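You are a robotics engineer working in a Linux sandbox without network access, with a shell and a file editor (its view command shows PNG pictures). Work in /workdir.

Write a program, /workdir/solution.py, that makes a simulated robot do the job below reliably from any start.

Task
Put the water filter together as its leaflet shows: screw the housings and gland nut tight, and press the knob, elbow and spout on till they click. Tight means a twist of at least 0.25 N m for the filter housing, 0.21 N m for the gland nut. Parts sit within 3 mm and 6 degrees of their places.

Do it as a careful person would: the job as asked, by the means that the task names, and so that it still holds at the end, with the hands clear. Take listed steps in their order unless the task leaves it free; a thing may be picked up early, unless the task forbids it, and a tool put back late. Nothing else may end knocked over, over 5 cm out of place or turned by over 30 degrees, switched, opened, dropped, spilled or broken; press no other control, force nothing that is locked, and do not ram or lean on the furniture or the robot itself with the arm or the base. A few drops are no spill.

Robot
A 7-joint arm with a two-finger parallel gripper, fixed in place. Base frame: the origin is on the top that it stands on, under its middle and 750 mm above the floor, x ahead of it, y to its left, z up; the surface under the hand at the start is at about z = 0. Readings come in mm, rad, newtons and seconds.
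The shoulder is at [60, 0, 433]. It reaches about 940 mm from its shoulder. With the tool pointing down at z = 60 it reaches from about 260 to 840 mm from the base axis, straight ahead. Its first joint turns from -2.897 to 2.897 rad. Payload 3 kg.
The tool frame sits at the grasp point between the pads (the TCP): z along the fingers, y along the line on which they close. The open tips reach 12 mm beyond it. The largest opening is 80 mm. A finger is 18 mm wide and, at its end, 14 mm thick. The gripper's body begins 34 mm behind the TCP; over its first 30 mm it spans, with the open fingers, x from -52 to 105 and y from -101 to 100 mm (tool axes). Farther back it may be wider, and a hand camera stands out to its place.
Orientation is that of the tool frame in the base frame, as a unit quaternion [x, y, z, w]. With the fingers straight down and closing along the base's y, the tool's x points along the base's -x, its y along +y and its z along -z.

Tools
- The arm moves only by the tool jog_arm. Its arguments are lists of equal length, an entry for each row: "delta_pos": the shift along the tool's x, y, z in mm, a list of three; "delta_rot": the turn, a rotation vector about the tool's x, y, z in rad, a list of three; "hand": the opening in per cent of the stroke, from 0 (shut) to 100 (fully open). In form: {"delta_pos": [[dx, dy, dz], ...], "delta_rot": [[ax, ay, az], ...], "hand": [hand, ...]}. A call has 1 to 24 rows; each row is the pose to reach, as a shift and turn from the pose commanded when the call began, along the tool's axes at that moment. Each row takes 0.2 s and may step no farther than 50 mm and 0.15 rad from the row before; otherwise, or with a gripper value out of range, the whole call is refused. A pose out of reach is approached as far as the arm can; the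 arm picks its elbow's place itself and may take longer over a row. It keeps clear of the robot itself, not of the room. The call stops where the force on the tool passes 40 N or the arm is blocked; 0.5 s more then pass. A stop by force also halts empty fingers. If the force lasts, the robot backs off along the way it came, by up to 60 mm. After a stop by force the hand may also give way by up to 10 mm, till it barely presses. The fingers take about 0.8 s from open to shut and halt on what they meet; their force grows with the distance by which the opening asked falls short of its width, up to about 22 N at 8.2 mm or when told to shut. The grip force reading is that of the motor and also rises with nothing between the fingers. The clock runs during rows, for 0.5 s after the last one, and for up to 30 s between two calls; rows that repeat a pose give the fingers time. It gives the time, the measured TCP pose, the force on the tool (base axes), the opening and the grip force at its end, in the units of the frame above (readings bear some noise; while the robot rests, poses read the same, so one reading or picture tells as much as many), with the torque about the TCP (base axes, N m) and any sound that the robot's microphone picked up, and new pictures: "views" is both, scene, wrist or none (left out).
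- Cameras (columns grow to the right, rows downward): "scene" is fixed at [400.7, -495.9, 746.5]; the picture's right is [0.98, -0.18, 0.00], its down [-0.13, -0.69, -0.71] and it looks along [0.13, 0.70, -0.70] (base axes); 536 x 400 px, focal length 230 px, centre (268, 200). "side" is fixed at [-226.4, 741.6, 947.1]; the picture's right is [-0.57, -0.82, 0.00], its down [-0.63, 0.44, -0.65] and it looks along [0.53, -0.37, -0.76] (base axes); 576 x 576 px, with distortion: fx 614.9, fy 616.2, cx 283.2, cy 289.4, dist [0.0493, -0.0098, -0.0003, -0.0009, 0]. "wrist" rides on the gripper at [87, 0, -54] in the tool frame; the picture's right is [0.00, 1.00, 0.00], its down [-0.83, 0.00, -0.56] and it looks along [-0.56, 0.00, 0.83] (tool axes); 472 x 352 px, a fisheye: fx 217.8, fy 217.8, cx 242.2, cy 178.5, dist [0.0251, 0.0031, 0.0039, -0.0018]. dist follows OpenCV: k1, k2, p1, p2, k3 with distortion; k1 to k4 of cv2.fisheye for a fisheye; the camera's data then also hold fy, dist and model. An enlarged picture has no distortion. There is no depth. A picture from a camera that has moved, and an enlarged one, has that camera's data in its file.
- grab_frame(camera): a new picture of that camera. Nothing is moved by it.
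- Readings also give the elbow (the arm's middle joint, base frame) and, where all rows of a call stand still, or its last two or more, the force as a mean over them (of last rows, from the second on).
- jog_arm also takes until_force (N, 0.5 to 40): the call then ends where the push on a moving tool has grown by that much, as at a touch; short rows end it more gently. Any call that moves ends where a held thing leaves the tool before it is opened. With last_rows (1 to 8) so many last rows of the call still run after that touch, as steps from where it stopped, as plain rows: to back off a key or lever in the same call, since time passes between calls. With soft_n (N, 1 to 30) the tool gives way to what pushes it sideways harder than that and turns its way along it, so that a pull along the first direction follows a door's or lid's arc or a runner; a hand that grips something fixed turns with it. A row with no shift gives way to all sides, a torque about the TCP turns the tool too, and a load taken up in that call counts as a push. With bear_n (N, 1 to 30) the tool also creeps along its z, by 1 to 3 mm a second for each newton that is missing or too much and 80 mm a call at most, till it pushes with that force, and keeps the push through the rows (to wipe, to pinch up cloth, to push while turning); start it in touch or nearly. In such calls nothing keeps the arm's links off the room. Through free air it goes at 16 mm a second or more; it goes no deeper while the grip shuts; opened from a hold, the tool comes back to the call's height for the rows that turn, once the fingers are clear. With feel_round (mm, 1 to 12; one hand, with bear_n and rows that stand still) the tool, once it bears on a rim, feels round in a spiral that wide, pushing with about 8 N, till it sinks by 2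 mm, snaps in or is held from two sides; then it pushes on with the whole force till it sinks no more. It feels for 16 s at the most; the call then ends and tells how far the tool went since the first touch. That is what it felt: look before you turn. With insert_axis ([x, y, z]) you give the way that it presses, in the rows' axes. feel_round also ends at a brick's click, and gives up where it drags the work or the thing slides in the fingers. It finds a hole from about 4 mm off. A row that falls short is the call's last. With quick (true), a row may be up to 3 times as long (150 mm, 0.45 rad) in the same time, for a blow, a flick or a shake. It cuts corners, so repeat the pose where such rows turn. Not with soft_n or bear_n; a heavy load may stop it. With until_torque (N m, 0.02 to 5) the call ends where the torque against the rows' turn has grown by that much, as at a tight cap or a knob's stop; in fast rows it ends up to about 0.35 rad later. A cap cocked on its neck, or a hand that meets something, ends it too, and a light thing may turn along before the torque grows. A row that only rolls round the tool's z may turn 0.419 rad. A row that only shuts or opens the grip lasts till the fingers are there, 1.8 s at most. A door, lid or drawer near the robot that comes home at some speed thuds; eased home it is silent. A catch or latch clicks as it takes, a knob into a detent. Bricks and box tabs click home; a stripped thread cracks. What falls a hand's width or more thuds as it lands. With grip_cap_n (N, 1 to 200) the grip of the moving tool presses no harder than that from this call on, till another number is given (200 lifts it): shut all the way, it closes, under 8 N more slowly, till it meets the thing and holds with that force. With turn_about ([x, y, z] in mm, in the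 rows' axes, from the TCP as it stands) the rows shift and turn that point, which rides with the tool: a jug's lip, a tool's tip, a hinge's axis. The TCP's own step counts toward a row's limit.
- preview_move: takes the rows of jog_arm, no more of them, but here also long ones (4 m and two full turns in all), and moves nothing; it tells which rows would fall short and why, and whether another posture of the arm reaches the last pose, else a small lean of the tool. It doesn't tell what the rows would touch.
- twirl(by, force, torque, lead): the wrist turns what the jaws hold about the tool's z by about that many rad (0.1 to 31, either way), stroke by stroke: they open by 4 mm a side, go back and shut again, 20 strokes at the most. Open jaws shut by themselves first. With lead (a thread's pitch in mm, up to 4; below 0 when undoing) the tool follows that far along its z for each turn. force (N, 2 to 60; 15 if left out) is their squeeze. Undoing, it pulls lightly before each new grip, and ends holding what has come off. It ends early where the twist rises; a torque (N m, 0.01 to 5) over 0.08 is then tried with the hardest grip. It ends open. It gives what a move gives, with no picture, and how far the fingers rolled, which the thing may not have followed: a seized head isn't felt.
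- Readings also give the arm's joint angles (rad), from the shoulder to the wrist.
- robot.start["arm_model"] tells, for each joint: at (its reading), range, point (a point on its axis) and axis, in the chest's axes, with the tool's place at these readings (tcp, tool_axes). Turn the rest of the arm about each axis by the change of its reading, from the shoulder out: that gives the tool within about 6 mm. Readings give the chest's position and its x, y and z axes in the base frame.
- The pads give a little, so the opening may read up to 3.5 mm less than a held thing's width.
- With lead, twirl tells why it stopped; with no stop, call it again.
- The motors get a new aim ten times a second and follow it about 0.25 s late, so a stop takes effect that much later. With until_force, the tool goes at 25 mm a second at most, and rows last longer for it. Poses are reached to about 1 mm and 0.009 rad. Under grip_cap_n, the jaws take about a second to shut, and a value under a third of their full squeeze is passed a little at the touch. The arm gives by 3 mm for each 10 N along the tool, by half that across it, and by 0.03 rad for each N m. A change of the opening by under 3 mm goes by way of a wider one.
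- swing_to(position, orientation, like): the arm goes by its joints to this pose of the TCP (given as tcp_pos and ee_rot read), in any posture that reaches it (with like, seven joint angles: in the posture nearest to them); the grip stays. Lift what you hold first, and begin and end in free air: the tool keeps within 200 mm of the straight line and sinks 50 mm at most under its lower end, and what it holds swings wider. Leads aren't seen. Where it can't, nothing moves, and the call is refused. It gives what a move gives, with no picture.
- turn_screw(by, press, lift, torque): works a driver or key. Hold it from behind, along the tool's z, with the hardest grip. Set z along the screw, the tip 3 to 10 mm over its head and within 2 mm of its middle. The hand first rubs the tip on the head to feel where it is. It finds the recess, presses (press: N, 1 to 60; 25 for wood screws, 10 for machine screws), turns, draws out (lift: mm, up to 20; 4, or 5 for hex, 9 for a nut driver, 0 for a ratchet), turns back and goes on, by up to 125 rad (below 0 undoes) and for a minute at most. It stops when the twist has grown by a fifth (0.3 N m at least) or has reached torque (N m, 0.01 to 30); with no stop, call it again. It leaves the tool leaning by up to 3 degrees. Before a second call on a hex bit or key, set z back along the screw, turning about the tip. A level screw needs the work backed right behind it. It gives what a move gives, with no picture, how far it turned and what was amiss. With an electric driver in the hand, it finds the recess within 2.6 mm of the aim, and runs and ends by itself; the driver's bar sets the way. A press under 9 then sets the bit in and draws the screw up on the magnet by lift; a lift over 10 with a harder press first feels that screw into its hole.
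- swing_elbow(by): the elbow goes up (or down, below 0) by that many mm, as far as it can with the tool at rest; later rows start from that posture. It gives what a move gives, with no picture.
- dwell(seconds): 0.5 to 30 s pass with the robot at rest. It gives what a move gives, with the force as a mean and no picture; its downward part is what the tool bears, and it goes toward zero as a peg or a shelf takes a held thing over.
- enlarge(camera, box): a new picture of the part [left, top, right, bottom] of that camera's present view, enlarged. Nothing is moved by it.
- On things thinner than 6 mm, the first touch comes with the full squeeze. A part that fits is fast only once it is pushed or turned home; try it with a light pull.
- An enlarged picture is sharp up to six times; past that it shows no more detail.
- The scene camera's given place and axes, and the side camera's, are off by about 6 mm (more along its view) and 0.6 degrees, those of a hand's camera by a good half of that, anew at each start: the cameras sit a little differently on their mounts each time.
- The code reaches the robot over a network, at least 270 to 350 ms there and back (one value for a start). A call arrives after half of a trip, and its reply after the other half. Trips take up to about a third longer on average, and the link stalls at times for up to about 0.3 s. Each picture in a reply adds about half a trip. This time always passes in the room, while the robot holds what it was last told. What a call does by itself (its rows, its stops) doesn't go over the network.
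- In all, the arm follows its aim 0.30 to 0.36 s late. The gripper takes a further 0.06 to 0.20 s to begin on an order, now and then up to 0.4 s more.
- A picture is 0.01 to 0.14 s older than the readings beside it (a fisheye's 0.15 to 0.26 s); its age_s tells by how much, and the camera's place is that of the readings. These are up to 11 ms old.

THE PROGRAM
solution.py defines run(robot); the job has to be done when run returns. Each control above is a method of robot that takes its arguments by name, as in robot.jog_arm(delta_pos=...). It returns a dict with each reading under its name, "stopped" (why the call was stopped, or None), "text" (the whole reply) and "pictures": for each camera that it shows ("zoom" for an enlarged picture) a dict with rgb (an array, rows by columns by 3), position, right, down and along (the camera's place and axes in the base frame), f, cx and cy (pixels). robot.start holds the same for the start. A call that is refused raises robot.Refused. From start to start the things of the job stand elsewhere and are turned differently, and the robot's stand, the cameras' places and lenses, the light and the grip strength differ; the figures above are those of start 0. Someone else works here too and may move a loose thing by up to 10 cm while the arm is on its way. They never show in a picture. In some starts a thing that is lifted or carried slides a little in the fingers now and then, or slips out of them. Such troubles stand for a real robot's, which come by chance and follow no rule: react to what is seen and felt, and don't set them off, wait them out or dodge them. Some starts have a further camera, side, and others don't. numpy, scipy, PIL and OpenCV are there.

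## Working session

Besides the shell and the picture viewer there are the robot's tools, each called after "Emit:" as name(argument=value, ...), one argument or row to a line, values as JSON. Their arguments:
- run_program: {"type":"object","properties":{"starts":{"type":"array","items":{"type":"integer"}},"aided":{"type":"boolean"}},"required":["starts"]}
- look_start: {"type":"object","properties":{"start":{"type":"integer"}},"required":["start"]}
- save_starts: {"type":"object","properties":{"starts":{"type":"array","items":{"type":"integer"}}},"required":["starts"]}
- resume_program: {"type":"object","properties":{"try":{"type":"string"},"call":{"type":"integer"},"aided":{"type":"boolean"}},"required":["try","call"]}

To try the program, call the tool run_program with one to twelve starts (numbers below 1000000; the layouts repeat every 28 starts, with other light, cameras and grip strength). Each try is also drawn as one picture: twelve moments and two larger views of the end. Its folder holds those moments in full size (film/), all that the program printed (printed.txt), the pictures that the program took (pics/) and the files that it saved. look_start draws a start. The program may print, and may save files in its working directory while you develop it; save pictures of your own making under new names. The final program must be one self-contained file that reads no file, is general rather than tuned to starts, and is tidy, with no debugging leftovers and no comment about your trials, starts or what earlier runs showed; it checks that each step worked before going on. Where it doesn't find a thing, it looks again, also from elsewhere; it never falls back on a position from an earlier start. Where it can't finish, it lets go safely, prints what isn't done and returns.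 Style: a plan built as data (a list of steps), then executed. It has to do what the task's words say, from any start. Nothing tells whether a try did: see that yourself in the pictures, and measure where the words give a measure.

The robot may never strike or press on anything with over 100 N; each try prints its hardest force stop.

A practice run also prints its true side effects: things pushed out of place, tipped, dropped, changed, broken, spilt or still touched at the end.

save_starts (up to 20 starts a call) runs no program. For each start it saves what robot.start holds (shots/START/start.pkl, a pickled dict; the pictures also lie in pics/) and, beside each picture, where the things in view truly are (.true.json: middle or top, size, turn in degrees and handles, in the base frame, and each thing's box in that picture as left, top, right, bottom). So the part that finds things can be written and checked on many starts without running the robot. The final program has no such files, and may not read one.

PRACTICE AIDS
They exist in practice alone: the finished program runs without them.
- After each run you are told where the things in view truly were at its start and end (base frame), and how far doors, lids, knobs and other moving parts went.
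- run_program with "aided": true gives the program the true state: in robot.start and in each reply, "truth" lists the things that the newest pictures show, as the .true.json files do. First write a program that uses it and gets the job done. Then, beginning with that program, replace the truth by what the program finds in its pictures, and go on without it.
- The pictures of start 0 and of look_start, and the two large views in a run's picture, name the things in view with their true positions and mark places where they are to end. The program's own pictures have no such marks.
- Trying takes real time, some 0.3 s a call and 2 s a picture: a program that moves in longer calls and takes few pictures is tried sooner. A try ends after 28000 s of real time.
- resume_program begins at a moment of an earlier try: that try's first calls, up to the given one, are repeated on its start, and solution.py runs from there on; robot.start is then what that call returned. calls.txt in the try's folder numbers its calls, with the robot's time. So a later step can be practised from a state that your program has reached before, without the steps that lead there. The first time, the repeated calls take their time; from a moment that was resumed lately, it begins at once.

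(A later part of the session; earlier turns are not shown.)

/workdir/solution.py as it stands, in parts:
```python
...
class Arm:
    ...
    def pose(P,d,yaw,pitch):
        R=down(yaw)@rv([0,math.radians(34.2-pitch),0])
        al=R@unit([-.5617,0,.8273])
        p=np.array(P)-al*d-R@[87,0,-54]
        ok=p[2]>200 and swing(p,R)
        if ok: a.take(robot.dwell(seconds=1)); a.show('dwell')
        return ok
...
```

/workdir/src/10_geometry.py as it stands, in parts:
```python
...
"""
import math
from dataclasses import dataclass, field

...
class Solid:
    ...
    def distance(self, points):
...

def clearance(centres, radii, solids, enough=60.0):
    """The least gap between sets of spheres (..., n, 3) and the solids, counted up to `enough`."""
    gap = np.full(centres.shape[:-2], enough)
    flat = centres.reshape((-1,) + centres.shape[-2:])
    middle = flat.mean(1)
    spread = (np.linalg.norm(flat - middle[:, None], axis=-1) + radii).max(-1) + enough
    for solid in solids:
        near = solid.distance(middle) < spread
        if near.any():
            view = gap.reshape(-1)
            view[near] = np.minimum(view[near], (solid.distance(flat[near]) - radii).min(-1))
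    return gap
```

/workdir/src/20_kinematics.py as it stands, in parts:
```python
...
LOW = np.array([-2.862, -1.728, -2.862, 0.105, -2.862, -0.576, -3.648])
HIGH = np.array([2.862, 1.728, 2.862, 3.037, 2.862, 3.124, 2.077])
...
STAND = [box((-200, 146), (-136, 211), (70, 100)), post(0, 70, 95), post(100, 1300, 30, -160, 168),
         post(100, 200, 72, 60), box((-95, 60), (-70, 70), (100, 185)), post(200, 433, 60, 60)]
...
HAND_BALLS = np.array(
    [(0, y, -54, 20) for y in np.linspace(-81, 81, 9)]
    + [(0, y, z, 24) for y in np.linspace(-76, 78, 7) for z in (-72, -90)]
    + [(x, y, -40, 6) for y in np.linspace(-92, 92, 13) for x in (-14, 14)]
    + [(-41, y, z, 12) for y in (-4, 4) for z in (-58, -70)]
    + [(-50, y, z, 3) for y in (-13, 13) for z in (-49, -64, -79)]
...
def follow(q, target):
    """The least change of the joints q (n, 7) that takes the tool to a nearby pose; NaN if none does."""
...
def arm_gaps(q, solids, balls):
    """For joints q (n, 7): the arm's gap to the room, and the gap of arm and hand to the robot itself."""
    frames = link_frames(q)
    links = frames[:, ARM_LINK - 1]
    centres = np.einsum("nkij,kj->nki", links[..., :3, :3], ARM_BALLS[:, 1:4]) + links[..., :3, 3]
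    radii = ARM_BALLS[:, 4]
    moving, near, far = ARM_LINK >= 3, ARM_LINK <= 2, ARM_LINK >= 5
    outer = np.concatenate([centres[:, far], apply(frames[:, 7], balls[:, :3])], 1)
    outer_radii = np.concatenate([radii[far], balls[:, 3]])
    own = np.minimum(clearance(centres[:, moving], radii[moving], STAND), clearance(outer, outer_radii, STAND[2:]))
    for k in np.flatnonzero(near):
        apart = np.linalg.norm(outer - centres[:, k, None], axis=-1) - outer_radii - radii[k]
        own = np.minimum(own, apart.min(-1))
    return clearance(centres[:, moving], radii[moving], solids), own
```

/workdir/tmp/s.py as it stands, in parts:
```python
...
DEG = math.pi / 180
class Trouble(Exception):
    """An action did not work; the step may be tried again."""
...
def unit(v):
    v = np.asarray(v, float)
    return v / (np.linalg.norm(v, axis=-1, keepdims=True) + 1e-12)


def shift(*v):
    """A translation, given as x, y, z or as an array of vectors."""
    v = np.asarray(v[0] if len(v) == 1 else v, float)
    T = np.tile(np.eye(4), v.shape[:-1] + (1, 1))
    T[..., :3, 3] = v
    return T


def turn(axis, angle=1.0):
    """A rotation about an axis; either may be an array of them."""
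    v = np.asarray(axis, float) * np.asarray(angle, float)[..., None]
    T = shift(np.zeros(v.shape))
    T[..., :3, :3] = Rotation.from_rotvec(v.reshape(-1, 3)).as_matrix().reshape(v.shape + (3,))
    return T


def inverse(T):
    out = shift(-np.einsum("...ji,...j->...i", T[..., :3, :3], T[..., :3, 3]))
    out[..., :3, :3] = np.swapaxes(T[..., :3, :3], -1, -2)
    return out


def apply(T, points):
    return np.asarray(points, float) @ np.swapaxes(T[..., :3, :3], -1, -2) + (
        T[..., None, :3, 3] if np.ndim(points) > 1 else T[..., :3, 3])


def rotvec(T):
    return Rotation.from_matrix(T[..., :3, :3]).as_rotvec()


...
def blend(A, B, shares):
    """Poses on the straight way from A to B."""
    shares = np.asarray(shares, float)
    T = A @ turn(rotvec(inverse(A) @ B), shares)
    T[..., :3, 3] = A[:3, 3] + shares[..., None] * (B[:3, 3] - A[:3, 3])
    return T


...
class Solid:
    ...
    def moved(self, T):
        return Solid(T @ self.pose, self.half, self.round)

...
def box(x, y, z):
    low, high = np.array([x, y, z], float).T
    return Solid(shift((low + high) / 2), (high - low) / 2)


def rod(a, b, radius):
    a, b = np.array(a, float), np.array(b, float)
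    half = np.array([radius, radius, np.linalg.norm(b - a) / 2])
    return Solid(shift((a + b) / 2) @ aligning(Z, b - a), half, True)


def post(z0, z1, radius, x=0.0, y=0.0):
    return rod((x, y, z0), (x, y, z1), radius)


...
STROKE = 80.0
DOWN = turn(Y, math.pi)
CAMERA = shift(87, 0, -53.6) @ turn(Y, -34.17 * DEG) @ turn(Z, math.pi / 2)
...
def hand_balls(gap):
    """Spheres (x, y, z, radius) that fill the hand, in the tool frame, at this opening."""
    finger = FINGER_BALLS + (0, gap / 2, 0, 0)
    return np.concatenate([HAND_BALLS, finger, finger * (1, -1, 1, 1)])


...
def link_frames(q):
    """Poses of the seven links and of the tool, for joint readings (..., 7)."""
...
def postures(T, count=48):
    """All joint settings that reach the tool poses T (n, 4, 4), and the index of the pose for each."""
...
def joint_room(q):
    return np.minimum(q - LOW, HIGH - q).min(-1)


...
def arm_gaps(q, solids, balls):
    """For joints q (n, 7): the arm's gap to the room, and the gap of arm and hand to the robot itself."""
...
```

```bash
cd /workdir && python3 - <<'E'
import json,glob
for s in range(28):
    d={}
    for f in sorted(glob.glob(f'shots/{s}/pics/*.true.json')):
        j=json.load(open(f))
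        L=j if isinstance(j,list) else j.get('things',j)
        for t in L:
            c=t.get('centre') or t.get('top') or t.get('middle')
            d[(t['name'],tuple(c))]=t
    print(s,len(glob.glob(f'shots/{s}/pics/*.png')),'; '.join(f"{k[0].replace('filter ','').replace(' cartridge','')} {tuple(int(x) for x in k[1])}" for k in sorted(d) if any(w in k[0] for w in ('base','housing','cartridge','seal','nut','knob','elbow','spout','spindle'))))
E
```

```text
0 3 black (326, 598, 43); base (265, 260, 32); housing (237, 677, 60); housing (347, 518, 60); housing (353, 683, 60); gland nut (90, -143, 7); inlet elbow (378, -60, 18); orange (382, 427, 43); seal ring (252, -169, 20); seal ring (270, -91, 20); seal ring (287, -13, 20); swivel spout (421, -169, 86); valve knob (377, -195, 20); valve spindle (168, -245, 22); white (64, 453, 43)
1 3 black (107, 340, 43); base (290, 215, 32); housing (-133, 342, 60); housing (46, 450, 60); housing (252, 341, 60); gland nut (630, 469, 7); inlet elbow (750, 148, 11); orange (377, 315, 43); seal ring (540, 170, 20); seal ring (620, 170, 20); seal ring (700, 170, 20); swivel spout (662, 335, 86); valve knob (648, 417, 10); valve spindle (570, 75, 22); white (220, 76, 43)
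2 3 black (532, 146, 43); housing (212, 71, 60); housing (406, -154, 60); housing (471, 212, 60); gland nut (-80, -284, 7); inlet elbow (191, -466, 8); orange (507, -35, 43); seal ring (-92, -403, 20); seal ring (-35, -346, 20); seal ring (21, -290, 20); swivel spout (52, -493, 86); valve knob (-211, -359, 10); valve spindle (0, -409, 32); white (383, 195, 43)
3 3 black (655, -395, 43); housing (643, -282, 60); housing (700, -117, 60); housing (743, -303, 60); gland nut (386, -315, 7); inlet elbow (185, -325, 18); orange (508, -110, 43); seal ring (13, -160, 20); seal ring (93, -162, 20); seal ring (172, -164, 20); swivel spout (47, -326, 86); valve knob (-66, -212, 10); valve spindle (288, -326, 22); white (766, -27, 43)
4 3 black (351, 272, 43); base (301, -74, 32); housing (212, 128, 60); housing (533, 235, 60); housing (635, 184, 60); gland nut (28, -461, 17); inlet elbow (115, -488, 13); orange (473, 94, 43); seal ring (-60, -385, 20); seal ring (-15, -319, 20); seal ring (30, -253, 20); swivel spout (98, -446, 86); valve knob (-30, -446, 20); valve spindle (297, -309, 22); white (524, -16, 43)
5 3 black (689, 127, 43); housing (220, 39, 60); housing (366, 318, 60); housing (472, 168, 60); gland nut (257, -453, 7); inlet elbow (196, -305, 18); orange (412, 226, 43); seal ring (-30, -340, 20); seal ring (24, -282, 20); seal ring (79, -223, 20); swivel spout (117, -425, 86); valve knob (-58, -188, 10); valve spindle (369, -153, 22); white (565, 262, 43)
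6 3 black (228, 139, 43); housing (528, 141, 60); housing (602, 211, 60); housing (785, 85, 60); gland nut (-5, -183, 7); inlet elbow (-42, -446, 8); orange (537, 17, 43); seal ring (-21, -332, 20); seal ring (35, -276, 20); seal ring (92, -219, 20); swivel spout (122, -422, 86); valve knob (-150, -196, 10); valve spindle (180, -320, 32); white (431, 287, 43)
7 3 black (412, 10, 43); base (230, -145, 32); housing (272, 89, 60); housing (433, 107, 60); housing (576, -129, 60); gland nut (173, -609, 7); inlet elbow (-106, -519, 8); orange (312, 178, 43); seal ring (-99, -421, 20); seal ring (-43, -364, 20); seal ring (14, -307, 20); swivel spout (45, -509, 86); valve knob (-46, -573, 10); valve spindle (308, -266, 22); white (432, -141, 43)
8 3 black (87, 367, 43); base (265, 110, 32); housing (251, 355, 60); housing (386, 173, 60); housing (463, 451, 60); gland nut (388, -60, 7); inlet elbow (378, 87, 8); orange (434, 353, 43); seal ring (113, -188, 20); seal ring (118, -268, 20); seal ring (123, -348, 20); swivel spout (286, -299, 86); valve knob (479, -253, 10); valve spindle (172, -287, 32); white (71, 562, 43)
9 3 black (396, 281, 43); housing (31, 404, 60); housing (145, 335, 60); housing (355, 366, 60); gland nut (307, -436, 7); inlet elbow (482, -249, 8); orange (514, 398, 43); seal ring (202, -204, 20); seal ring (211, -284, 20); seal ring (219, -363, 20); swivel spout (379, -307, 86); valve knob (333, -255, 20); valve spindle (365, 59, 22); white (397, 157, 43)
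10 3 black (291, 242, 43); base (230, -145, 32); housing (220, 111, 60); housing (294, -250, 60); housing (597, -10, 60); gland nut (168, -390, 14); inlet elbow (-79, -492, 12); orange (461, 9, 43); seal ring (-96, -388, 20); seal ring (-34, -337, 20); seal ring (27, -286, 20); swivel spout (38, -491, 86); valve knob (-198, -337, 10); valve spindle (80, -400, 32); white (570, -115, 43)
11 3 black (258, 65, 43); housing (488, -57, 60); housing (540, 126, 60); housing (611, -96, 60); gland nut (95, -330, 17); inlet elbow (-54, -481, 8); orange (260, 196, 43); seal ring (-71, -345, 20); seal ring (-13, -290, 20); seal ring (46, -236, 20); swivel spout (69, -439, 86); valve knob (284, -241, 10); valve spindle (81, -595, 22); white (439, 98, 43)
12 3 black (10, 481, 43); housing (107, 502, 60); housing (189, 798, 60); housing (376, 714, 60); gland nut (340, -116, 7); inlet elbow (257, -126, 8); orange (163, 708, 43); seal ring (224, -39, 20); seal ring (225, 41, 20); seal ring (227, 121, 20); swivel spout (389, -4, 86); valve knob (480, 114, 10); valve spindle (410, -113, 22); white (363, 490, 43)
13 3 black (580, 103, 43); base (230, -145, 32); housing (278, 70, 60); housing (411, 128, 60); housing (486, -24, 60); gland nut (-72, -547, 7); inlet elbow (58, -377, 18); orange (234, -301, 43); seal ring (-92, -403, 20); seal ring (-35, -346, 20); seal ring (21, -290, 20); swivel spout (52, -493, 86); valve knob (-96, -206, 10); valve spindle (-6, -462, 32); white (508, 74, 43)
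14 3 black (390, 120, 43); housing (241, 297, 60); housing (369, 454, 60); housing (451, 303, 60); gland nut (463, -278, 7); inlet elbow (295, -226, 18); orange (156, 340, 43); seal ring (208, -346, 20); seal ring (212, -266, 20); seal ring (216, -186, 20); swivel spout (375, -316, 86); valve knob (542, -378, 10); valve spindle (43, -272, 22); white (322, 321, 43)
15 3 black (690, -36, 43); housing (311, -253, 60); housing (405, 182, 60); housing (440, 286, 60); gland nut (158, -574, 7); inlet elbow (137, -355, 20); orange (575, 5, 43); seal ring (-92, -403, 20); seal ring (-35, -346, 20); seal ring (21, -290, 20); swivel spout (52, -493, 86); valve knob (-88, -178, 10); valve spindle (-8, -591, 22); white (408, -136, 43)
16 3 black (627, 233, 43); housing (447, 257, 60); housing (779, 145, 60); housing (850, 265, 60); gland nut (246, -144, 17); inlet elbow (380, -289, 8); orange (599, 64, 43); seal ring (115, -173, 20); seal ring (175, -120, 20); seal ring (235, -68, 20); swivel spout (252, -272, 86); valve knob (174, -320, 14); valve spindle (288, -106, 32); white (726, 216, 43)
17 3 black (244, 292, 43); base (265, 60, 32); housing (264, 370, 60); housing (352, 402, 60); housing (390, 161, 60); gland nut (90, -359, 7); inlet elbow (370, -36, 8); orange (128, 360, 43); seal ring (227, -375, 20); seal ring (228, -295, 20); seal ring (229, -215, 20); swivel spout (392, -339, 86); valve knob (391, -94, 10); valve spindle (298, -334, 32); white (403, 311, 43)
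18 3 black (275, 154, 43); base (301, -74, 32); housing (439, 143, 60); housing (583, 144, 60); housing (687, -72, 60); gland nut (-14, -450, 7); inlet elbow (-95, -349, 8); orange (754, 139, 43); seal ring (-21, -332, 20); seal ring (35, -276, 20); seal ring (92, -219, 20); swivel spout (122, -422, 86); valve knob (162, -245, 20); valve spindle (283, -300, 22); white (472, 223, 43)
19 3 black (140, 439, 43); housing (214, 431, 60); housing (378, 286, 60); housing (393, 182, 60); gland nut (322, -388, 12); inlet elbow (196, -435, 8); orange (474, 345, 43); seal ring (213, -185, 20); seal ring (217, -265, 20); seal ring (221, -345, 20); swivel spout (384, -299, 86); valve knob (402, -418, 10); valve spindle (114, -277, 22); white (141, 266, 43)
20 3 black (367, 217, 43); housing (466, 17, 60); housing (567, -21, 60); housing (678, 54, 60); gland nut (-174, -315, 7); inlet elbow (-153, -461, 8); orange (423, 290, 43); seal ring (-92, -403, 20); seal ring (-35, -346, 20); seal ring (21, -290, 20); swivel spout (52, -493, 86); valve knob (134, -360, 20); valve spindle (25, -436, 32); white (355, 95, 43)
21 3 black (223, 107, 43); base (230, -145, 32); housing (443, 57, 60); housing (520, -23, 60); housing (662, -114, 60); gland nut (230, -591, 7); inlet elbow (-63, -480, 12); orange (352, 168, 43); seal ring (-102, -382, 20); seal ring (-44, -326, 20); seal ring (14, -271, 20); swivel spout (40, -475, 86); valve knob (-82, -195, 10); valve spindle (5, -601, 22); white (394, 275, 43)
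22 3 black (489, -77, 43); base (301, -74, 32); housing (266, 89, 60); housing (389, 169, 60); housing (485, 315, 60); gland nut (338, -207, 7); inlet elbow (86, -501, 8); orange (704, -20, 43); seal ring (-21, -332, 20); seal ring (35, -276, 20); seal ring (92, -219, 20); swivel spout (122, -422, 86); valve knob (-19, -435, 10); valve spindle (257, -295, 22); white (565, 260, 43)
23 3 black (544, -7, 43); housing (231, 135, 60); housing (336, -201, 60); housing (520, 78, 60); gland nut (-171, -338, 7); inlet elbow (-6, -401, 18); orange (397, 203, 43); seal ring (-92, -403, 20); seal ring (-35, -346, 20); seal ring (21, -290, 20); swivel spout (52, -493, 86); valve knob (186, -523, 10); valve spindle (298, -279, 22); white (446, -16, 43)
24 3 black (264, 231, 43); base (265, -40, 32); housing (127, 298, 60); housing (382, 19, 60); housing (382, 323, 60); gland nut (313, -294, 17); inlet elbow (250, -542, 8); orange (192, 219, 43); seal ring (195, -482, 20); seal ring (199, -402, 20); seal ring (203, -322, 20); swivel spout (361, -452, 86); valve knob (361, -228, 10); valve spindle (366, -263, 7); white (371, 142, 43)
25 3 black (371, 170, 43); base (301, -74, 32); housing (496, 211, 60); housing (497, 81, 60); housing (699, 128, 60); gland nut (111, -368, 17); inlet elbow (63, -502, 8); orange (411, -123, 43); seal ring (-21, -332, 20); seal ring (35, -276, 20); seal ring (92, -219, 20); swivel spout (122, -422, 86); valve knob (234, -396, 10); valve spindle (319, -504, 22); white (597, 110, 43)
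26 3 black (255, 76, 43); housing (422, 52, 60); housing (490, -90, 60); housing (538, 67, 60); gland nut (177, -497, 7); inlet elbow (212, -275, 8); orange (187, 39, 43); seal ring (-92, -403, 20); seal ring (-35, -346, 20); seal ring (21, -290, 20); swivel spout (52, -493, 86); valve knob (-151, -266, 10); valve spindle (222, -357, 22); white (406, 286, 43)
27 3 black (474, 90, 43); base (230, -145, 32); housing (235, 53, 60); housing (288, -266, 60); housing (625, 48, 60); gland nut (-87, -205, 7); inlet elbow (-31, -502, 18); orange (512, 43, 43); seal ring (-92, -403, 20); seal ring (-35, -346, 20); seal ring (21, -290, 20); swivel spout (52, -493, 86); valve knob (32, -599, 10); valve spindle (-4, -397, 32); white (333, -183, 43)
```

```bash
cd /workdir && ls pics runs/003_start0/pics runs/004_start17/pics | head -60; cat mont.py; python3 mont.py tmp/a.png 4 0.7 $(for s in 1 2 3 8 12 16 20 24; do echo shots/$s/pics/000_side.png; done)
```

```text
pics:

runs/003_start0/pics:
000_scene.json
000_scene.png
000_side.json
000_side.png
000_wrist.json
000_wrist.png
001_zoom.json
001_zoom.png
002_zoom.json
002_zoom.png
003_zoom.json
003_zoom.png
004_zoom.json
004_zoom.png
005_zoom.json
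005_zoom.png
006_zoom.json
006_zoom.png
007_zoom.json
007_zoom.png
008_zoom.json
008_zoom.png
009_zoom.json
009_zoom.png
010_zoom.json
010_zoom.png
012_zoom.json
012_zoom.png
013_zoom.json
013_zoom.png

runs/004_start17/pics:
000_scene.json
000_scene.png
000_side.json
000_side.png
000_wrist.json
000_wrist.png
005_zoom.json
005_zoom.png
009_zoom.json
009_zoom.png
014_zoom.json
014_zoom.png
019_zoom.json
019_zoom.png
024_zoom.json
024_zoom.png
029_zoom.json
029_zoom.png
034_zoom.json
034_zoom.png
036_scene.json
036_scene.png
036_wrist.json
036_wrist.png
import sys
from PIL import Image, ImageDraw
def mont(files,out,cols=3,scale=1.0,label=True):
    ims=[Image.open(f).convert('RGB') if isinstance(f,str) else Image.fromarray(f) for f in files]
    ims=[i.resize((int(i.width*scale),int(i.height*scale)),Image.LANCZOS) for i in ims]
    w=max(i.width for i in ims);h=max(i.height for i in ims)
    rows=(len(ims)+cols-1)//cols
    M=Image.new('RGB',(w*cols,h*rows))
    for k,i in enumerate(ims):
        if label:
            ImageDraw.Draw(i).text((3,3),(files[k][-28:] if isinstance(files[k],str) else str(k)),fill=(255,255,0))
        M.paste(i,((k%cols)*w,(k//cols)*h))
    M.save(out)
if __name__=='__main__':
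    mont(sys.argv[4:],sys.argv[1],int(sys.argv[2]),float(sys.argv[3]))
```

View /workdir/tmp/a.png

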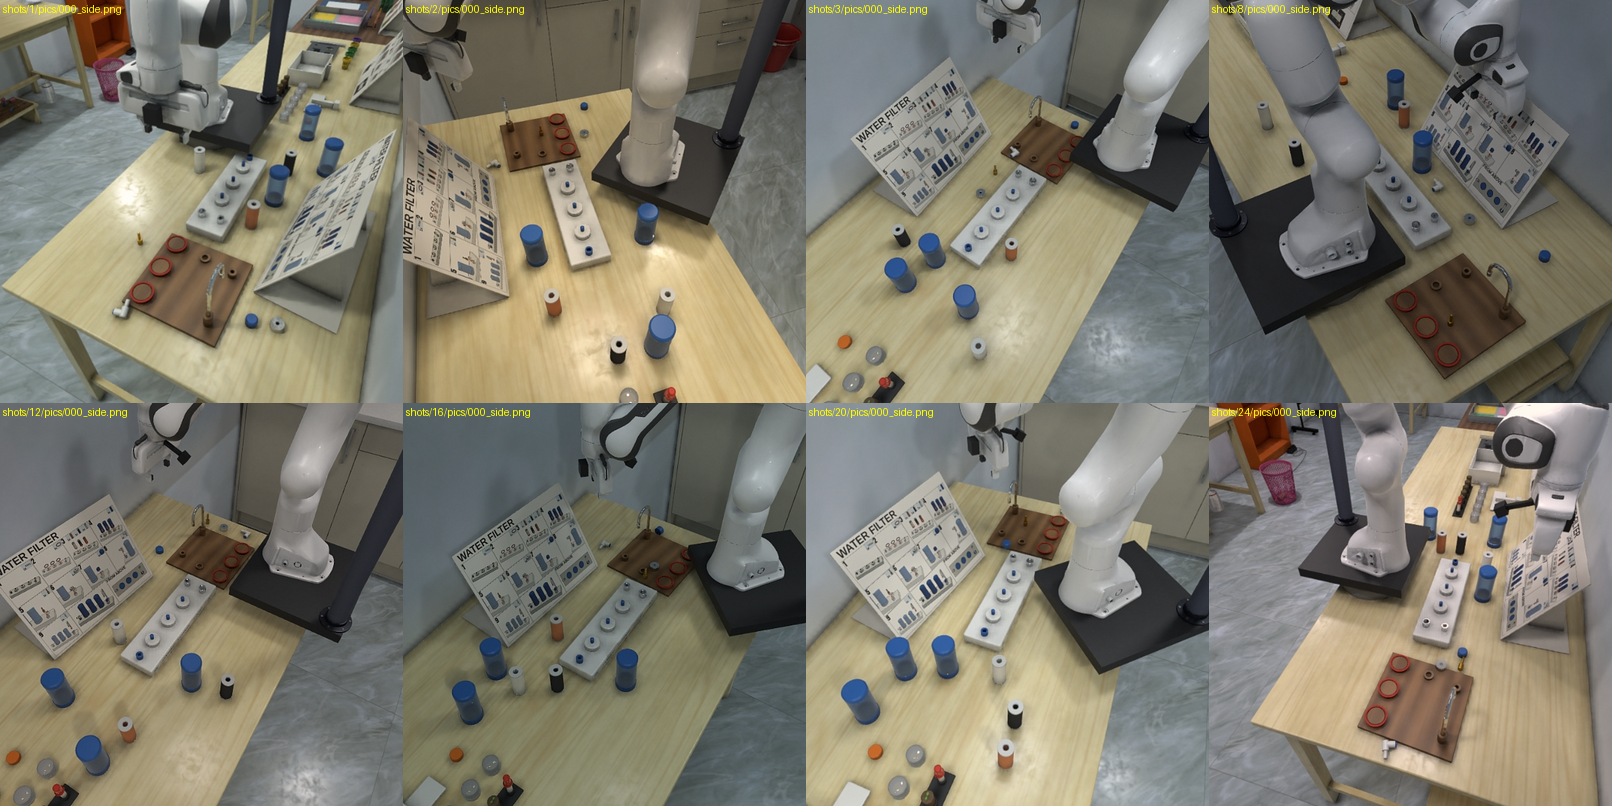

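```bash
cd /workdir && cat > src/30_parts.py <<'E'


# ---------------------------------------------------------------- the kit and the room

@dataclass
class Kind:
    """A part's shape, with its foot at the origin and z up, as it sits when it is on."""
    solids: list
    holds: list
    leans: tuple
    symmetric: bool = True

    def __post_init__(self):
        self.balls = np.concatenate([fill(solid) for solid in self.solids])


def fill(solid):
    """Spheres (x, y, z, radius) that roughly fill a cylinder."""
    radius, _, half = solid.half
    r = min(radius, half, 9.0)
    count = 1 if radius - r < 0.5 else 12
    ring = [((radius - r) * math.cos(a), (radius - r) * math.sin(a)) for a in np.arange(count) * math.tau / count]
    centres = [(x, y, z) for x, y in ring for z in np.linspace(r - half, half - r, int((half - r) / r + 1.9))]
    return np.column_stack([apply(solid.pose, centres), np.full(len(centres), r)])


def spout_line():
    arc = [(32.4 * (1 - math.cos(a)), 0, 115.85 + 32.4 * math.sin(a)) for a in np.linspace(0, math.pi, 9)]
    return [(0, 0, 0)] + arc + [(64.8, 0, 87)]


SLIGHT = (0, 8, 16, 24)
ANY = (0, 10, 20, 30, 40, 50, 60)
RING = Kind([post(0, 4, 27.5)], [(9.5, 55)], SLIGHT)
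CARTRIDGE = Kind([post(0, 85, 17.7)], [(68, 34)], ANY)
HOUSING = Kind([post(0, 120, 27.6)], [(104, 54)], ANY)
SPINDLE = Kind([post(0, 18, 7), post(18, 44, 3.5)], [(38, 7)], ANY)
NUT = Kind([post(0, 14, 15.5)], [(13, 31)], ANY)
KNOB = Kind([post(0, 19, 14)], [(14, 28)], ANY)
ELBOW = Kind([post(0, 16.5, 5), post(16.5, 40, 8), rod((0, 0, 30.5), (25, 0, 30.5), 7.5)], [(35, 16)], ANY, False)
SPOUT = Kind([rod(a, b, 5.5) for a, b in zip(spout_line(), spout_line()[1:])], [(125, 10)], ANY, False)

BASE_TOP = 32.0
BOSSES = (-100.0, -18.0, 64.0)
INLET, VALVE, OUTLET = (-162.0, 0.0), (140.0, -26.0), (140.0, 30.0)
BASE_SOLIDS = ([box((-185, 185), (-55, 55), (0, BASE_TOP)), post(32, 47, 9.75, *INLET),
                post(32, 50.5, 10.7, *VALVE), post(32, 50.5, 9.6, *OUTLET)]
               + [post(32, 48.5, 22, u) for u in BOSSES] + [post(48.5, 64, 5.3, u) for u in BOSSES])
BOARD_SOLIDS = [box((-115, 115), (-117.5, 117.5), (0, 10)), post(10, 26, 11, -60, 83), post(10, 18, 13.9, -74, 3.5),
                post(10, 44, 13, 75, 83)]
LEAFLET_SOLIDS = [box((-210, 210), (-97 + 19.3 * k, 97), (0, 26.5 * (k + 1))) for k in range(10)]
TABLE = box((-2000, 2000), (-2000, 2000), (-100, 0))
WALL = box((-2000, 2000), (420, 600), (0, 2000))


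@dataclass(eq=False)
class Part:
    name: str
    kind: Kind
    pose: np.ndarray = None

    def solids(self):
        return [] if self.pose is None else [solid.moved(self.pose) for solid in self.kind.solids]
E
cat > src/40_arm.py <<'E'


# ---------------------------------------------------------------- driving the arm

class Arm:
    """The robot's controls in terms of poses, with its latest readings."""

    def __init__(self, robot):
        self.robot = robot
        self.opening = STROKE
        self.read(robot.start)

    def read(self, reply):
        self.pose = shift(reply["tcp_pos"])
        self.pose[:3, :3] = Rotation.from_quat(reply["ee_rot"]).as_matrix()
        self.joints = np.array(reply["joint angles"], float)
        self.force, self.moment = np.array(reply["wrist_force"], float), np.array(reply["moment"], float)
        self.gap, self.stopped, self.text = reply["finger_gap"], reply.get("stopped"), reply.get("text", "")

    def jog(self, poses, **options):
        """Pass through the poses, a row for each; tells whether all of them were run."""
        origin = self.pose
        for first in range(0, len(poses), 24):
            rows = inverse(origin) @ np.array(poses[first:first + 24])
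            self.read(self.robot.jog_arm(delta_pos=rows[:, :3, 3].tolist(), delta_rot=rotvec(rows).tolist(),
                                         hand=[100 * self.opening / STROKE] * len(rows), **options))
            if self.stopped or "out of reach" in self.text:
                return False
            origin = origin @ rows[-1]
        return True

    def line(self, target, pace=25.0, rest=2, **options):
        """Go straight to a pose at `pace` mm a row, and rest there for some rows."""
        step = inverse(self.pose) @ target
        count = math.ceil(max(np.linalg.norm(step[:3, 3]) / pace, np.linalg.norm(rotvec(step)) / 0.12, 1))
        shares = np.minimum(np.arange(1, count + rest + 1) / count, 1)
        return self.jog(blend(self.pose, target, shares), **options)

    def settle(self, target):
        """Take out what is left of the way to a nearby pose."""
        for _ in range(3):
            step = inverse(self.pose) @ target
            if np.linalg.norm(step[:3, 3]) < 0.25 and np.linalg.norm(rotvec(step)) < 0.004:
                return
            if not self.line(target):
                raise Trouble("the arm was held up")

    def fingers(self, opening, **options):
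        self.opening = min(opening, STROKE)
        self.jog([self.pose] * 2, **options)

    def swing(self, joints):
        tool = link_frames(joints)[7]
        self.read(self.robot.swing_to(position=tool[:3, 3].tolist(), like=joints.tolist(),
                                      orientation=Rotation.from_matrix(tool[:3, :3]).as_quat().tolist()))
E
cat > dev/logproxy.py <<'E'


# ======== DEV: logging proxy
import pickle, sys, time, traceback
np.set_printoptions(precision=2, suppress=True, linewidth=220)
OUT = None
def log(*a):
    global OUT
    if OUT is None: OUT = open('out.txt', 'w')
    print(*a, file=OUT); OUT.flush()
KEYS = ('time_s','tcp_pos','ee_rot','wrist_force','moment','finger_gap','grasp_force','joint angles','elbow','chest position','chest axes')
class Proxy:
    def __init__(s, robot):
        s._r = robot; s.start = robot.start; s.Refused = robot.Refused; s.n = 0; s.truth = robot.start.get('truth'); s.last = robot.start
    def __getattr__(s, name):
        f = getattr(s._r, name)
        def call(**kw):
            short = {k: (np.round(v, 2).tolist() if isinstance(v, (list, float)) else v) for k, v in kw.items() if k not in ('delta_pos', 'delta_rot', 'hand', 'orientation', 'like')}
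            if 'hand' in kw: short = dict(n=len(kw['hand']), d=np.round(kw['delta_pos'][-1], 1).tolist(), r=np.round(kw['delta_rot'][-1], 3).tolist(), h=round(kw['hand'][-1] * .8, 1), **short)
            s.n += 1
            try: r = f(**kw)
            except s.Refused as e:
                log(f'  #{s.n} {name} {short} REFUSED {e}'); raise
            if 'truth' in r: s.truth = r['truth']
            if 'tcp_pos' in r:
                s.last = r
                extra = [l for l in r['text'].split('\n') if l.split(':')[0] not in KEYS and 'joints allow a turn' not in l]
                log(f"  #{s.n} {name} {short} -> t{r['time_s']} p{r['tcp_pos']} F{r['wrist_force']} M{r['moment']} g{r['finger_gap']}/{r['grasp_force']}", 'STOP ' + str(r['stopped']) if r['stopped'] else '', extra or '')
            return r
        return call
E
cat > dev/x1.py <<'E'

def best(T, q0):
    q, _ = postures(T[None], 96)
    _, own = arm_gaps(q, [], hand_balls(60))
    sc = np.minimum(own, 40) + 100 * np.minimum(joint_room(q), .5) - 3 * np.abs(q[:, 2]) - 3 * np.abs(q[:, 4]) - 3 * np.abs(q - q0).sum(-1)
    return q[sc.argmax()]
def run(robot):
    r = Proxy(robot); a = Arm(r)
    def zoom(P, half=50):
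        c = apply(inverse(a.pose @ CAMERA), P); t = math.atan2(math.hypot(c[0], c[1]), c[2]); uv = np.array([242, 178]) + 218 * t * (1 + .025 * t * t) * unit(c[:2])
        u, v = np.clip(uv, half, np.array([472, 352]) - half)
        r.enlarge(camera='wrist', box=[int(u - half), int(v - half), int(u + half), int(v + half)])
        return r.truth
    def tell(P, half=50):
        for t in zoom(P, half): log('     truth', t['name'], t['centre'], t['yaw'], t['tilt'], t['foot_top_z'])
    def at(p, yaw=0, lean=0): return shift(p) @ turn(Z, yaw * DEG) @ turn(Y, lean * DEG) @ DOWN
    def over(T, z=300):
        U = a.pose.copy(); U[2, 3] = max(z, U[2, 3]); a.line(U, 40, 0)
        U = T.copy(); U[2, 3] = z; a.swing(best(U, a.joints))
    def pick(p, width, yaw=0, lean=0):
        T = at(p, yaw, lean); over(T); a.opening = min(80, width + 20); a.line(shift(0, 0, 30) @ T, 40); a.settle(shift(0, 0, 30) @ T); a.line(T, 10, until_force=6); a.fingers(0); tell(p); a.line(shift(0, 0, 40) @ T, 10)
    T0 = {}
    for t in robot.start['truth']: T0.setdefault(t['name'], []).append(t)
    log({k: [t['centre'] for t in v] for k, v in T0.items()})
    over(at((300, 330, 300), 0), 380)
    b = [t for t in zoom((265, 360, 32), 60) if t['name'] == 'filter base'][0]; log(b)
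    B = shift(b['centre'][0], b['centre'][1], 0) @ turn(Z, b['yaw'] * DEG)
    def B_(u, v, z): return apply(B, (u, v, z))
    log('RING')
    pick((227, 121, 18 + 9.5), 55, 0)
    T = at(B_(64, 0, 32 + 9.5), 0); over(T, 150); a.line(shift(0, 0, 35) @ T); a.settle(shift(0, 0, 35) @ T); tell(B_(64, 0, 45))
    a.line(shift(0, 0, -3) @ T, 3, until_force=4); tell(B_(64, 0, 45)); a.fingers(66); a.line(shift(0, 0, 60) @ T); tell(B_(64, 0, 45))
    log('CART')
    pick((163, 708, 68), 35, 60)
    T = at(B_(64, 0, 48.5 + 68), 0); over(T, 300); a.line(shift(0, 0, 25) @ T); a.settle(shift(0, 0, 25) @ T); tell(B_(64, 0, 65))
    a.line(shift(0, 0, -6) @ T, 3, until_force=4); tell(B_(64, 0, 65)); a.fingers(55); a.line(shift(0, 0, 60) @ T); tell(B_(64, 0, 85), 90)
    log('HOUSING')
    pick((107, 502, 104), 55, 60)
    T = at(B_(64, 0, 36 + 104), 0); over(T, 300); a.line(shift(0, 0, 110) @ T); a.settle(shift(0, 0, 110) @ T); tell(B_(64, 0, 150), 90)
    a.line(shift(0, 0, 25) @ T, 10, until_force=5); a.settle(shift(0, 0, 25) @ T)
    a.line(T, 2, until_force=4); tell(B_(64, 0, 65), 90)
    a.read(r.dwell(seconds=1))
    for k in range(10):
        a.read(r.twirl(by=3.0, force=20, lead=3.0, torque=0.35)); tell(B_(64, 0, 65), 90)
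        if 'tight' in a.text or 'twist' in a.text: break
    a.opening = 70; a.line(shift(0, 0, 80) @ T); tell(B_(64, 0, 65), 90)
E
cat > build.sh <<'E'
#!/bin/bash
# build.sh            -> final solution.py
# build.sh dev/a.py.. -> src + logging proxy + given dev files
cd /workdir
if [ $# -eq 0 ]; then cat src/[0-9]*.py > solution.py; else cat src/[0-9]*.py dev/logproxy.py "$@" > solution.py; fi
cp solution.py tmp/s.py
python3 -c "import sys; sys.path.insert(0,'tmp'); import s" && wc -l solution.py
E
chmod +x build.sh; ./build.sh dev/x1.py
```

```text
479 solution.py
```

Emit:
run_program(
  starts=[12],
  aided=true,
)

```text
start 12: the program crashed; ended at 6 s after 4 calls; force stops 0; side effects: none; picture: runs/010_start12/film.png
truly, at the start (base frame, mm): seal ring middle [227.0, 121.0, 20.0], turned -91.0 degrees; white cartridge middle [363.0, 490.0, 43.0], turned 5.0 degrees; seal ring middle [225.0, 41.0, 20.0], turned -91.0 degrees; black cartridge middle [10.0, 481.0, 43.0], turned 140.0 degrees; seal ring middle [224.0, -39.0, 20.0], turned -91.0 degrees; orange cartridge middle [163.0, 708.0, 43.0], turned 89.0 degrees; valve spindle middle [410.0, -113.0, 22.0], turned -118.0 degrees; filter housing middle [189.0, 798.0, 60.0], turned 76.0 degrees; filter housing middle [376.0, 714.0, 60.0], turned -127.0 degrees; filter housing middle [107.0, 502.0, 60.0], turned -71.0 degrees; gland nut middle [340.0, -116.0, 7.0], turned -111.0 degrees; valve knob middle [480.0, 114.0, 10.0], turned -85.0 degrees; swivel spout middle [389.0, -4.0, 86.0], turned 179.0 degrees; inlet elbow middle [257.0, -126.0, 8.0], turned -95.0 degrees; filter parts board middle [308.0, 39.0, 22.0], turned -91.0 degrees; water filter leaflet middle [549.0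, 423.0, 133.0], turned -97.0 degrees
truly, at the end (base frame, mm): seal ring middle [227.0, 121.0, 20.0], turned -91.0 degrees; white cartridge middle [363.0, 490.0, 43.0], turned 5.0 degrees; seal ring middle [225.0, 41.0, 20.0], turned -91.0 degrees; black cartridge middle [10.0, 481.0, 43.0], turned 140.0 degrees; seal ring middle [224.0, -39.0, 20.0], turned -91.0 degrees; orange cartridge middle [163.0, 708.0, 43.0], turned 89.0 degrees; valve spindle middle [410.0, -113.0, 22.0], turned -118.0 degrees; filter housing middle [189.0, 798.0, 60.0], turned 76.0 degrees; filter housing middle [376.0, 714.0, 60.0], turned -127.0 degrees; filter housing middle [107.0, 502.0, 60.0], turned -71.0 degrees; gland nut middle [340.0, -116.0, 7.0], turned -111.0 degrees; valve knob middle [480.0, 114.0, 10.0], turned -85.0 degrees; swivel spout middle [389.0, -4.0, 86.0], turned 179.0 degrees; inlet elbow middle [257.0, -126.0, 8.0], turned -95.0 degrees; filter base middle [265.0, 360.0, 32.0], turned -90.0 degrees; water filter leaflet middle [549.0, 423.0, 133.0], turned -97.0 degrees
Traceback (most recent call last):
  File "solution.py", line 463, in run
    pick((227, 121, 18 + 9.5), 55, 0)
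    ~~~~^^^^^^^^^^^^^^^^^^^^^^^^^^^^^
  File "solution.py", line 454, in pick
    T = at(p, yaw, lean); over(T); a.opening = min(80, width + 20); a.line(shift(0, 0, 30) @ T, 40); a.settle(shift(0, 0, 30) @ T); a.line(T, 10, until_force=6); a.fingers(0); tell(p); a.line(shift(0, 0, 40) @ T, 10)
                          ~~~~^^^
  File "solution.py", line 452, in over
    U = T.copy(); U[2, 3] = z; a.swing(best(U, a.joints))
                                       ~~~~^^^^^^^^^^^^^
  File "solution.py", line 439, in best
    return q[sc.argmax()]
             ~~~~~~~~~^^
ValueError: attempt to get argmax of an empty sequence
```

```bash
cd /workdir && python3 - <<'E'
import re
s=open('src/10_geometry.py').read()
a=s.index('def clearance(')
s=s[:a]+'''def gaps(centres, radii, solids, enough=50.0):
    """The gaps (n, solids) between sets of spheres (n, k, 3) and the solids, counted up to `enough`."""
    found = np.full((len(centres), len(solids) + 1), enough)
    middle = centres.mean(1)
    spread = (np.linalg.norm(centres - middle[:, None], axis=-1) + radii).max(-1) + enough
    for k, solid in enumerate(solids):
        near = solid.distance(middle) < spread
        if near.any():
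            found[near, k] = np.minimum((solid.distance(centres[near]) - radii).min(-1), enough)
    return found


def clearance(centres, radii, solids):
    return gaps(centres, radii, solids).min(-1)
'''
s=s.replace("import math\n","import heapq\nimport math\n")
open('src/10_geometry.py','w').write(s)
s=open('src/20_kinematics.py').read()
s=s.replace('''    return clearance(centres[:, moving], radii[moving], solids), own''','''    return clearance(centres[:, moving], radii[moving], solids), own''')
open('src/20_kinematics.py','w').write(s)
E
cat > src/50_planner.py <<'E'


# ---------------------------------------------------------------- planning postures and ways

@dataclass
class Station:
    """A short path of the tool, from where it works out to free air, with joints for each pose."""
    index: int
    poses: np.ndarray
    joints: np.ndarray
    cost: float


def posture_cost(q, solids, balls):
    """How cramped each posture is; infinite where it may not be taken."""
    cost = np.full(len(q), np.inf)
    valid = joint_room(q) > 0.03
    if valid.any():
        q = q[valid]
        room, own = arm_gaps(q, solids, balls)
        tight = (6 * np.exp(-(room - 12) / 12) + 6 * np.exp(-(own - 7) / 10) + 4 * np.exp(-joint_room(q) / 0.12)
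                 + 3 * np.exp(-(q[:, 3] - 0.6) / 0.2) + 2 * np.exp(-np.abs(q[:, 1]) / 0.15) * np.abs(np.sin(q[:, 2])))
        cost[valid] = np.where((room > 12) & (own > 7), tight, np.inf)
    return cost


def hand_cost(poses, solids, gap):
    """How cramped the hand is at each pose; infinite where it would touch."""
    balls, body = hand_balls(gap), len(HAND_BALLS)
    centres, solids = apply(poses, balls[:, :3]), solids + STAND[:2]
    back = gaps(centres[:, :body], balls[:body, 3], solids)
    tips = gaps(centres[:, body:], balls[body:, 3], solids)
    cost = (8 * np.exp(-(back - 3) / 5) + 3 * np.exp(-tips / 3)).sum(-1)
    return np.where((back.min(-1) > 3) & (tips.min(-1) > 0.3), cost, np.inf)


def stations(paths, solids, gap, extra=0.0, most=160):
    """The best ways for the arm to run any of the paths (n, k, 4, 4), cheapest first."""
    cost = hand_cost(paths.reshape(-1, 4, 4), solids, gap).reshape(paths.shape[:2]).max(-1) + extra
    free = np.flatnonzero(np.isfinite(cost))
    if not len(free):
        return []
    balls = hand_balls(gap)[::3]
    q, index = postures(paths[free, 0], int(np.clip(900 // len(free), 24, 120)))
    index = free[index]
    track, worst = q[:, None], posture_cost(q, solids, balls)
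    for k in range(1, paths.shape[1] + 1):
        total = worst + cost[index]
        keep = np.argsort(total)[:min(np.isfinite(total).sum(), 4 * most if k < paths.shape[1] else most)]
        track, worst, index = track[keep], worst[keep], index[keep]
        if k < paths.shape[1] and len(keep):
            track = np.concatenate([track, follow(track[:, -1], paths[index, k])[:, None]], 1)
            worst = np.maximum(worst, posture_cost(track[:, -1], solids, balls))
    return [Station(i, paths[i], joints, c + cost[i]) for i, joints, c in zip(index, track, worst)]


def travel(a, b):
    """A measure of the way between postures."""
    return np.linalg.norm((a - b) * (1.2, 1.5, 1.0, 1.2, 0.8, 0.8, 0.5), axis=-1)


def route(start, goal, solids, balls, rng):
    """Postures to pass through from start to goal, along straight lines of the joints; None if there are none."""
    def slack(q):
        hand = clearance(apply(link_frames(q)[:, 7], balls[:, :3]), balls[:, 3], solids + STAND[:2])
        return np.stack([hand, *arm_gaps(q, solids, balls)], -1)

    ends = np.array([start, goal])
    given = slack(ends) - 1.5

    def clear(q):
        grown = given + 30 * travel(q[:, None], ends)[..., None]
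        return (slack(q) > np.minimum(grown.min(1), (28, 32, 16))).all(-1)

    def joined(a, b):
        q = np.linspace(a, b, int(travel(a, b) / 0.03) + 9)[1:]
        return clear(q[4::8]).all() and clear(q).all()

    if joined(start, goal):
        return [goal]
    for spread in (0.35, 0.7, 1.2):
        share = np.clip(rng.uniform(-0.3, 1.3, (700, 1)), 0, 1)
        q = start + share * (goal - start) + rng.normal(0, spread, (700, 7)) * rng.uniform(0.2, 1, (700, 1))
        q = np.clip(q, LOW + 0.1, HIGH - 0.1)
        nodes = np.concatenate([ends, q[clear(q)][:160]])
        toll = 0.3 + np.maximum(link_frames(nodes)[:, 7, 2, 3] - 250, 0) / 250
        rest = 1.6 * travel(nodes, goal)
        queue, parent, tests = [(0.0, 0.0, 0, 0)], {}, 0
        while queue and tests < 500:
            _, spent, node, before = heapq.heappop(queue)
            tests += node not in parent
            if node in parent or (node and not joined(nodes[before], nodes[node])):
                continue
            parent[node] = before
            if node == 1:
                way = [1]
                while parent[way[0]]:
                    way.insert(0, parent[way[0]])
                return list(nodes[way])
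            for other, cost in enumerate(spent + travel(nodes, nodes[node]) + toll):
                heapq.heappush(queue, (cost + rest[other], cost, other, node))
    return None


def legs(start, goal):
    """Split a line of the joints into legs along which the tool keeps near its chord."""
    tool = link_frames(np.linspace(start, goal, 9))[:, 7, :3, 3]
    bow = np.linalg.norm(tool - np.linspace(tool[0], tool[-1], 9), axis=-1).max()
    if bow < 110 and tool[:, 2].min() > min(tool[0, 2], tool[-1, 2]) - 30:
        return [goal]
    middle = (start + goal) / 2
    return legs(start, middle) + legs(middle, goal)
E
cat > dev/x1.py <<'E'

def run(robot):
    r = Proxy(robot); a = Arm(r); rng = np.random.default_rng(0)
    def zoom(P, half=50):
        c = apply(inverse(a.pose @ CAMERA), P); t = math.atan2(math.hypot(c[0], c[1]), c[2]); uv = np.array([242, 178]) + 218 * t * (1 + .025 * t * t) * unit(c[:2])
        u, v = np.clip(uv, half, np.array([472, 352]) - half)
        r.enlarge(camera='wrist', box=[int(u - half), int(v - half), int(u + half), int(v + half)])
        return r.truth
    def tell(P, half=50):
        for t in zoom(P, half):
            if np.linalg.norm((np.array(t['centre']) - P)[:2]) < 45: log('     truth', t['name'], t['centre'], t['yaw'], t['tilt'], t['foot_top_z'])
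    B = shift(265, 360, 0) @ turn(Z, -90 * DEG); BD = shift(308, 39, 0) @ turn(Z, -91 * DEG); LF = shift(549, 423, 0) @ turn(Z, -97 * DEG)
    fixed = [TABLE, WALL.moved(B)] + [s.moved(B) for s in BASE_SOLIDS] + [s.moved(BD) for s in BOARD_SOLIDS] + [s.moved(LF) for s in LEAFLET_SOLIDS]
    P = {n: Part(n, k, shift(*p)) for n, k, p in [('r1', RING, (227, 121, 18)), ('r2', RING, (225, 41, 18)), ('r3', RING, (224, -39, 18)), ('white', CARTRIDGE, (363, 490, 0)), ('black', CARTRIDGE, (10, 481, 0)), ('orange', CARTRIDGE, (163, 708, 0)),
         ('h1', HOUSING, (107, 502, 0)), ('h2', HOUSING, (376, 714, 0)), ('h3', HOUSING, (189, 798, 0)), ('spindle', SPINDLE, (410, -113, 0)), ('nut', NUT, (340, -116, 0)), ('knob', KNOB, (480, 114, 0))]}
    P['spout'] = Part('spout', SPOUT, BD @ shift(75, 83, 10) @ turn(Z, math.pi))
    def solids(*without): return fixed + [s for p in P.values() if p not in without for s in p.solids()]
    def B_(u, v, z): return apply(B, (u, v, z))
    def goto(q, balls, without=()):
        t = time.time(); way = route(a.joints, q, solids(*without), balls, rng); log('route', len(way), round(time.time() - t, 2))
        for w in way:
            for leg in legs(a.joints, w): a.swing(leg)
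        log('   posture off', a.joints - q)
    def station(pose, h, lean, gap, rise, without):
        G = np.array([shift(0, 0, h) @ turn(Z, y * DEG) @ turn(Y, lean * DEG) @ DOWN for y in range(0, 360, 15)])
        paths = shift(np.outer(np.linspace(0, rise, 4), Z)) @ (pose @ G)[:, None]
        t = time.time(); S = stations(paths, solids(*without), gap); s = min(S, key=lambda s: s.cost + travel(s.joints[-1], a.joints)); log('station', len(S), s.index * 15, round(s.cost, 1), s.joints[0], round(time.time() - t, 2))
        return s, G[s.index]
    def pick(part, lean=0, rise=80):
        h, width = part.kind.holds[0]; gap = min(80, width + 16)
        s, G = station(part.pose, h, lean, gap, rise, [part]); T = s.poses[0]
        a.fingers(gap); goto(s.joints[-1], hand_balls(gap)); tell(part.pose[:3, 3])
        a.line(shift(0, 0, 25) @ T); a.settle(shift(0, 0, 25) @ T); a.line(T, 10, until_force=6); a.fingers(0); tell(part.pose[:3, 3], 70); a.line(s.poses[-1], 15); tell(a.pose[:3, 3], 70)
        return G
    def bring(part, G, seat, lean=0, rise=80):
        h, width = part.kind.holds[0]
        s, G2 = station(seat, h, lean, min(80, width + 10), rise, [part])
        held = np.column_stack([apply(inverse(G), part.kind.balls[:, :3]), part.kind.balls[:, 3]])
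        goto(s.joints[-1], np.concatenate([hand_balls(width), held]), [part]); part.pose = seat
        return s.poses[0]
    up = lambda d, T: shift(0, 0, d) @ T
    exec(SCRIPT, {**globals(), **locals()})
SCRIPT = '''
log('RING')
T = bring(P['r1'], pick(P['r1']), B @ shift(64, 0, 32))
a.line(up(35, T)); a.settle(up(35, T)); tell(B_(64, 0, 45), 80)
a.line(up(-3, T), 3, until_force=4); tell(B_(64, 0, 45), 80); a.fingers(66); a.line(up(60, T)); tell(B_(64, 0, 45))
log('CART')
T = bring(P['orange'], pick(P['orange'], 0, 120), B @ shift(64, 0, 48.5))
a.line(up(25, T)); a.settle(up(25, T)); tell(B_(64, 0, 65))
a.line(up(-6, T), 3, until_force=4); tell(B_(64, 0, 65)); a.fingers(55); a.line(up(60, T)); tell(B_(64, 0, 85), 90)
log('HOUSING')
T = bring(P['h1'], pick(P['h1'], 0, 120), B @ shift(64, 0, 36), 0, 125)
a.settle(up(110, T)); tell(B_(64, 0, 150), 90)
a.line(up(25, T), 10, until_force=5); a.settle(up(25, T))
a.line(T, 2, until_force=4); tell(B_(64, 0, 65), 90)
a.read(r.dwell(seconds=1))
for k in range(8):
    a.read(r.twirl(by=3.0, force=20, lead=3.0, torque=0.35)); tell(B_(64, 0, 65), 90)
    if 'tight' in a.text or 'twist' in a.text: break
a.opening = 70; a.line(up(80, a.pose)); tell(B_(64, 0, 65), 90)
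'''
E
./build.sh dev/x1.py
```

```text
609 solution.py
```

Emit:
run_program(
  starts=[12],
  aided=true,
)

```text
start 12: the program crashed; ended at 22 s after 12 calls; force stops 0; side effects: wf seal0 is still touched; picture: runs/011_start12/film.png
truly, at the start (base frame, mm): seal ring middle [227.0, 121.0, 20.0], turned -91.0 degrees; white cartridge middle [363.0, 490.0, 43.0], turned 5.0 degrees; seal ring middle [225.0, 41.0, 20.0], turned -91.0 degrees; black cartridge middle [10.0, 481.0, 43.0], turned 140.0 degrees; seal ring middle [224.0, -39.0, 20.0], turned -91.0 degrees; orange cartridge middle [163.0, 708.0, 43.0], turned 89.0 degrees; valve spindle middle [410.0, -113.0, 22.0], turned -118.0 degrees; filter housing middle [189.0, 798.0, 60.0], turned 76.0 degrees; filter housing middle [376.0, 714.0, 60.0], turned -127.0 degrees; filter housing middle [107.0, 502.0, 60.0], turned -71.0 degrees; gland nut middle [340.0, -116.0, 7.0], turned -111.0 degrees; valve knob middle [480.0, 114.0, 10.0], turned -85.0 degrees; swivel spout middle [389.0, -4.0, 86.0], turned 179.0 degrees; inlet elbow middle [257.0, -126.0, 8.0], turned -95.0 degrees; filter parts board middle [308.0, 39.0, 22.0], turned -91.0 degrees; water filter leaflet middle [549.0, 423.0, 133.0], turned -97.0 degrees
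truly, at the end (base frame, mm): seal ring middle [226.0, 122.0, 99.0], turned -91.0 degrees; white cartridge middle [363.0, 490.0, 43.0], turned 5.0 degrees; seal ring middle [225.0, 41.0, 20.0], turned -91.0 degrees; black cartridge middle [10.0, 481.0, 43.0], turned 140.0 degrees; seal ring middle [224.0, -39.0, 20.0], turned -91.0 degrees; orange cartridge middle [163.0, 708.0, 43.0], turned 89.0 degrees; valve spindle middle [410.0, -113.0, 22.0], turned -118.0 degrees; filter housing middle [189.0, 798.0, 60.0], turned 76.0 degrees; filter housing middle [376.0, 714.0, 60.0], turned -127.0 degrees; filter housing middle [107.0, 502.0, 60.0], turned -71.0 degrees; gland nut middle [340.0, -116.0, 7.0], turned -111.0 degrees; valve knob middle [480.0, 114.0, 10.0], turned -85.0 degrees; swivel spout middle [389.0, -4.0, 86.0], turned 179.0 degrees; inlet elbow middle [257.0, -126.0, 8.0], turned -95.0 degrees; filter parts board middle [308.0, 39.0, 22.0], turned -91.0 degrees; filter base middle [265.0, 360.0, 32.0], turned -90.0 degrees
Traceback (most recent call last):
  File "solution.py", line 589, in run
    exec(SCRIPT, {**globals(), **locals()})
    ~~~~^^^^^^^^^^^^^^^^^^^^^^^^^^^^^^^^^^^
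  File "<string>", line 3, in <module>
  File "solution.py", line 584, in bring
    s, G2 = station(seat, h, lean, min(80, width + 10), rise, [part])
            ~~~~~~~^^^^^^^^^^^^^^^^^^^^^^^^^^^^^^^^^^^^^^^^^^^^^^^^^^
  File "solution.py", line 574, in station
    t = time.time(); S = stations(paths, solids(*without), gap); s = min(S, key=lambda s: s.cost + travel(s.joints[-1], a.joints)); log('station', len(S), s.index * 15, round(s.cost, 1), s.joints[0], round(time.time() - t, 2))
                                                                     ~~~^^^^^^^^^^^^^^^^^^^^^^^^^^^^^^^^^^^^^^^^^^^^^^^^^^^^^^^^^^
ValueError: min() iterable argument is empty
```

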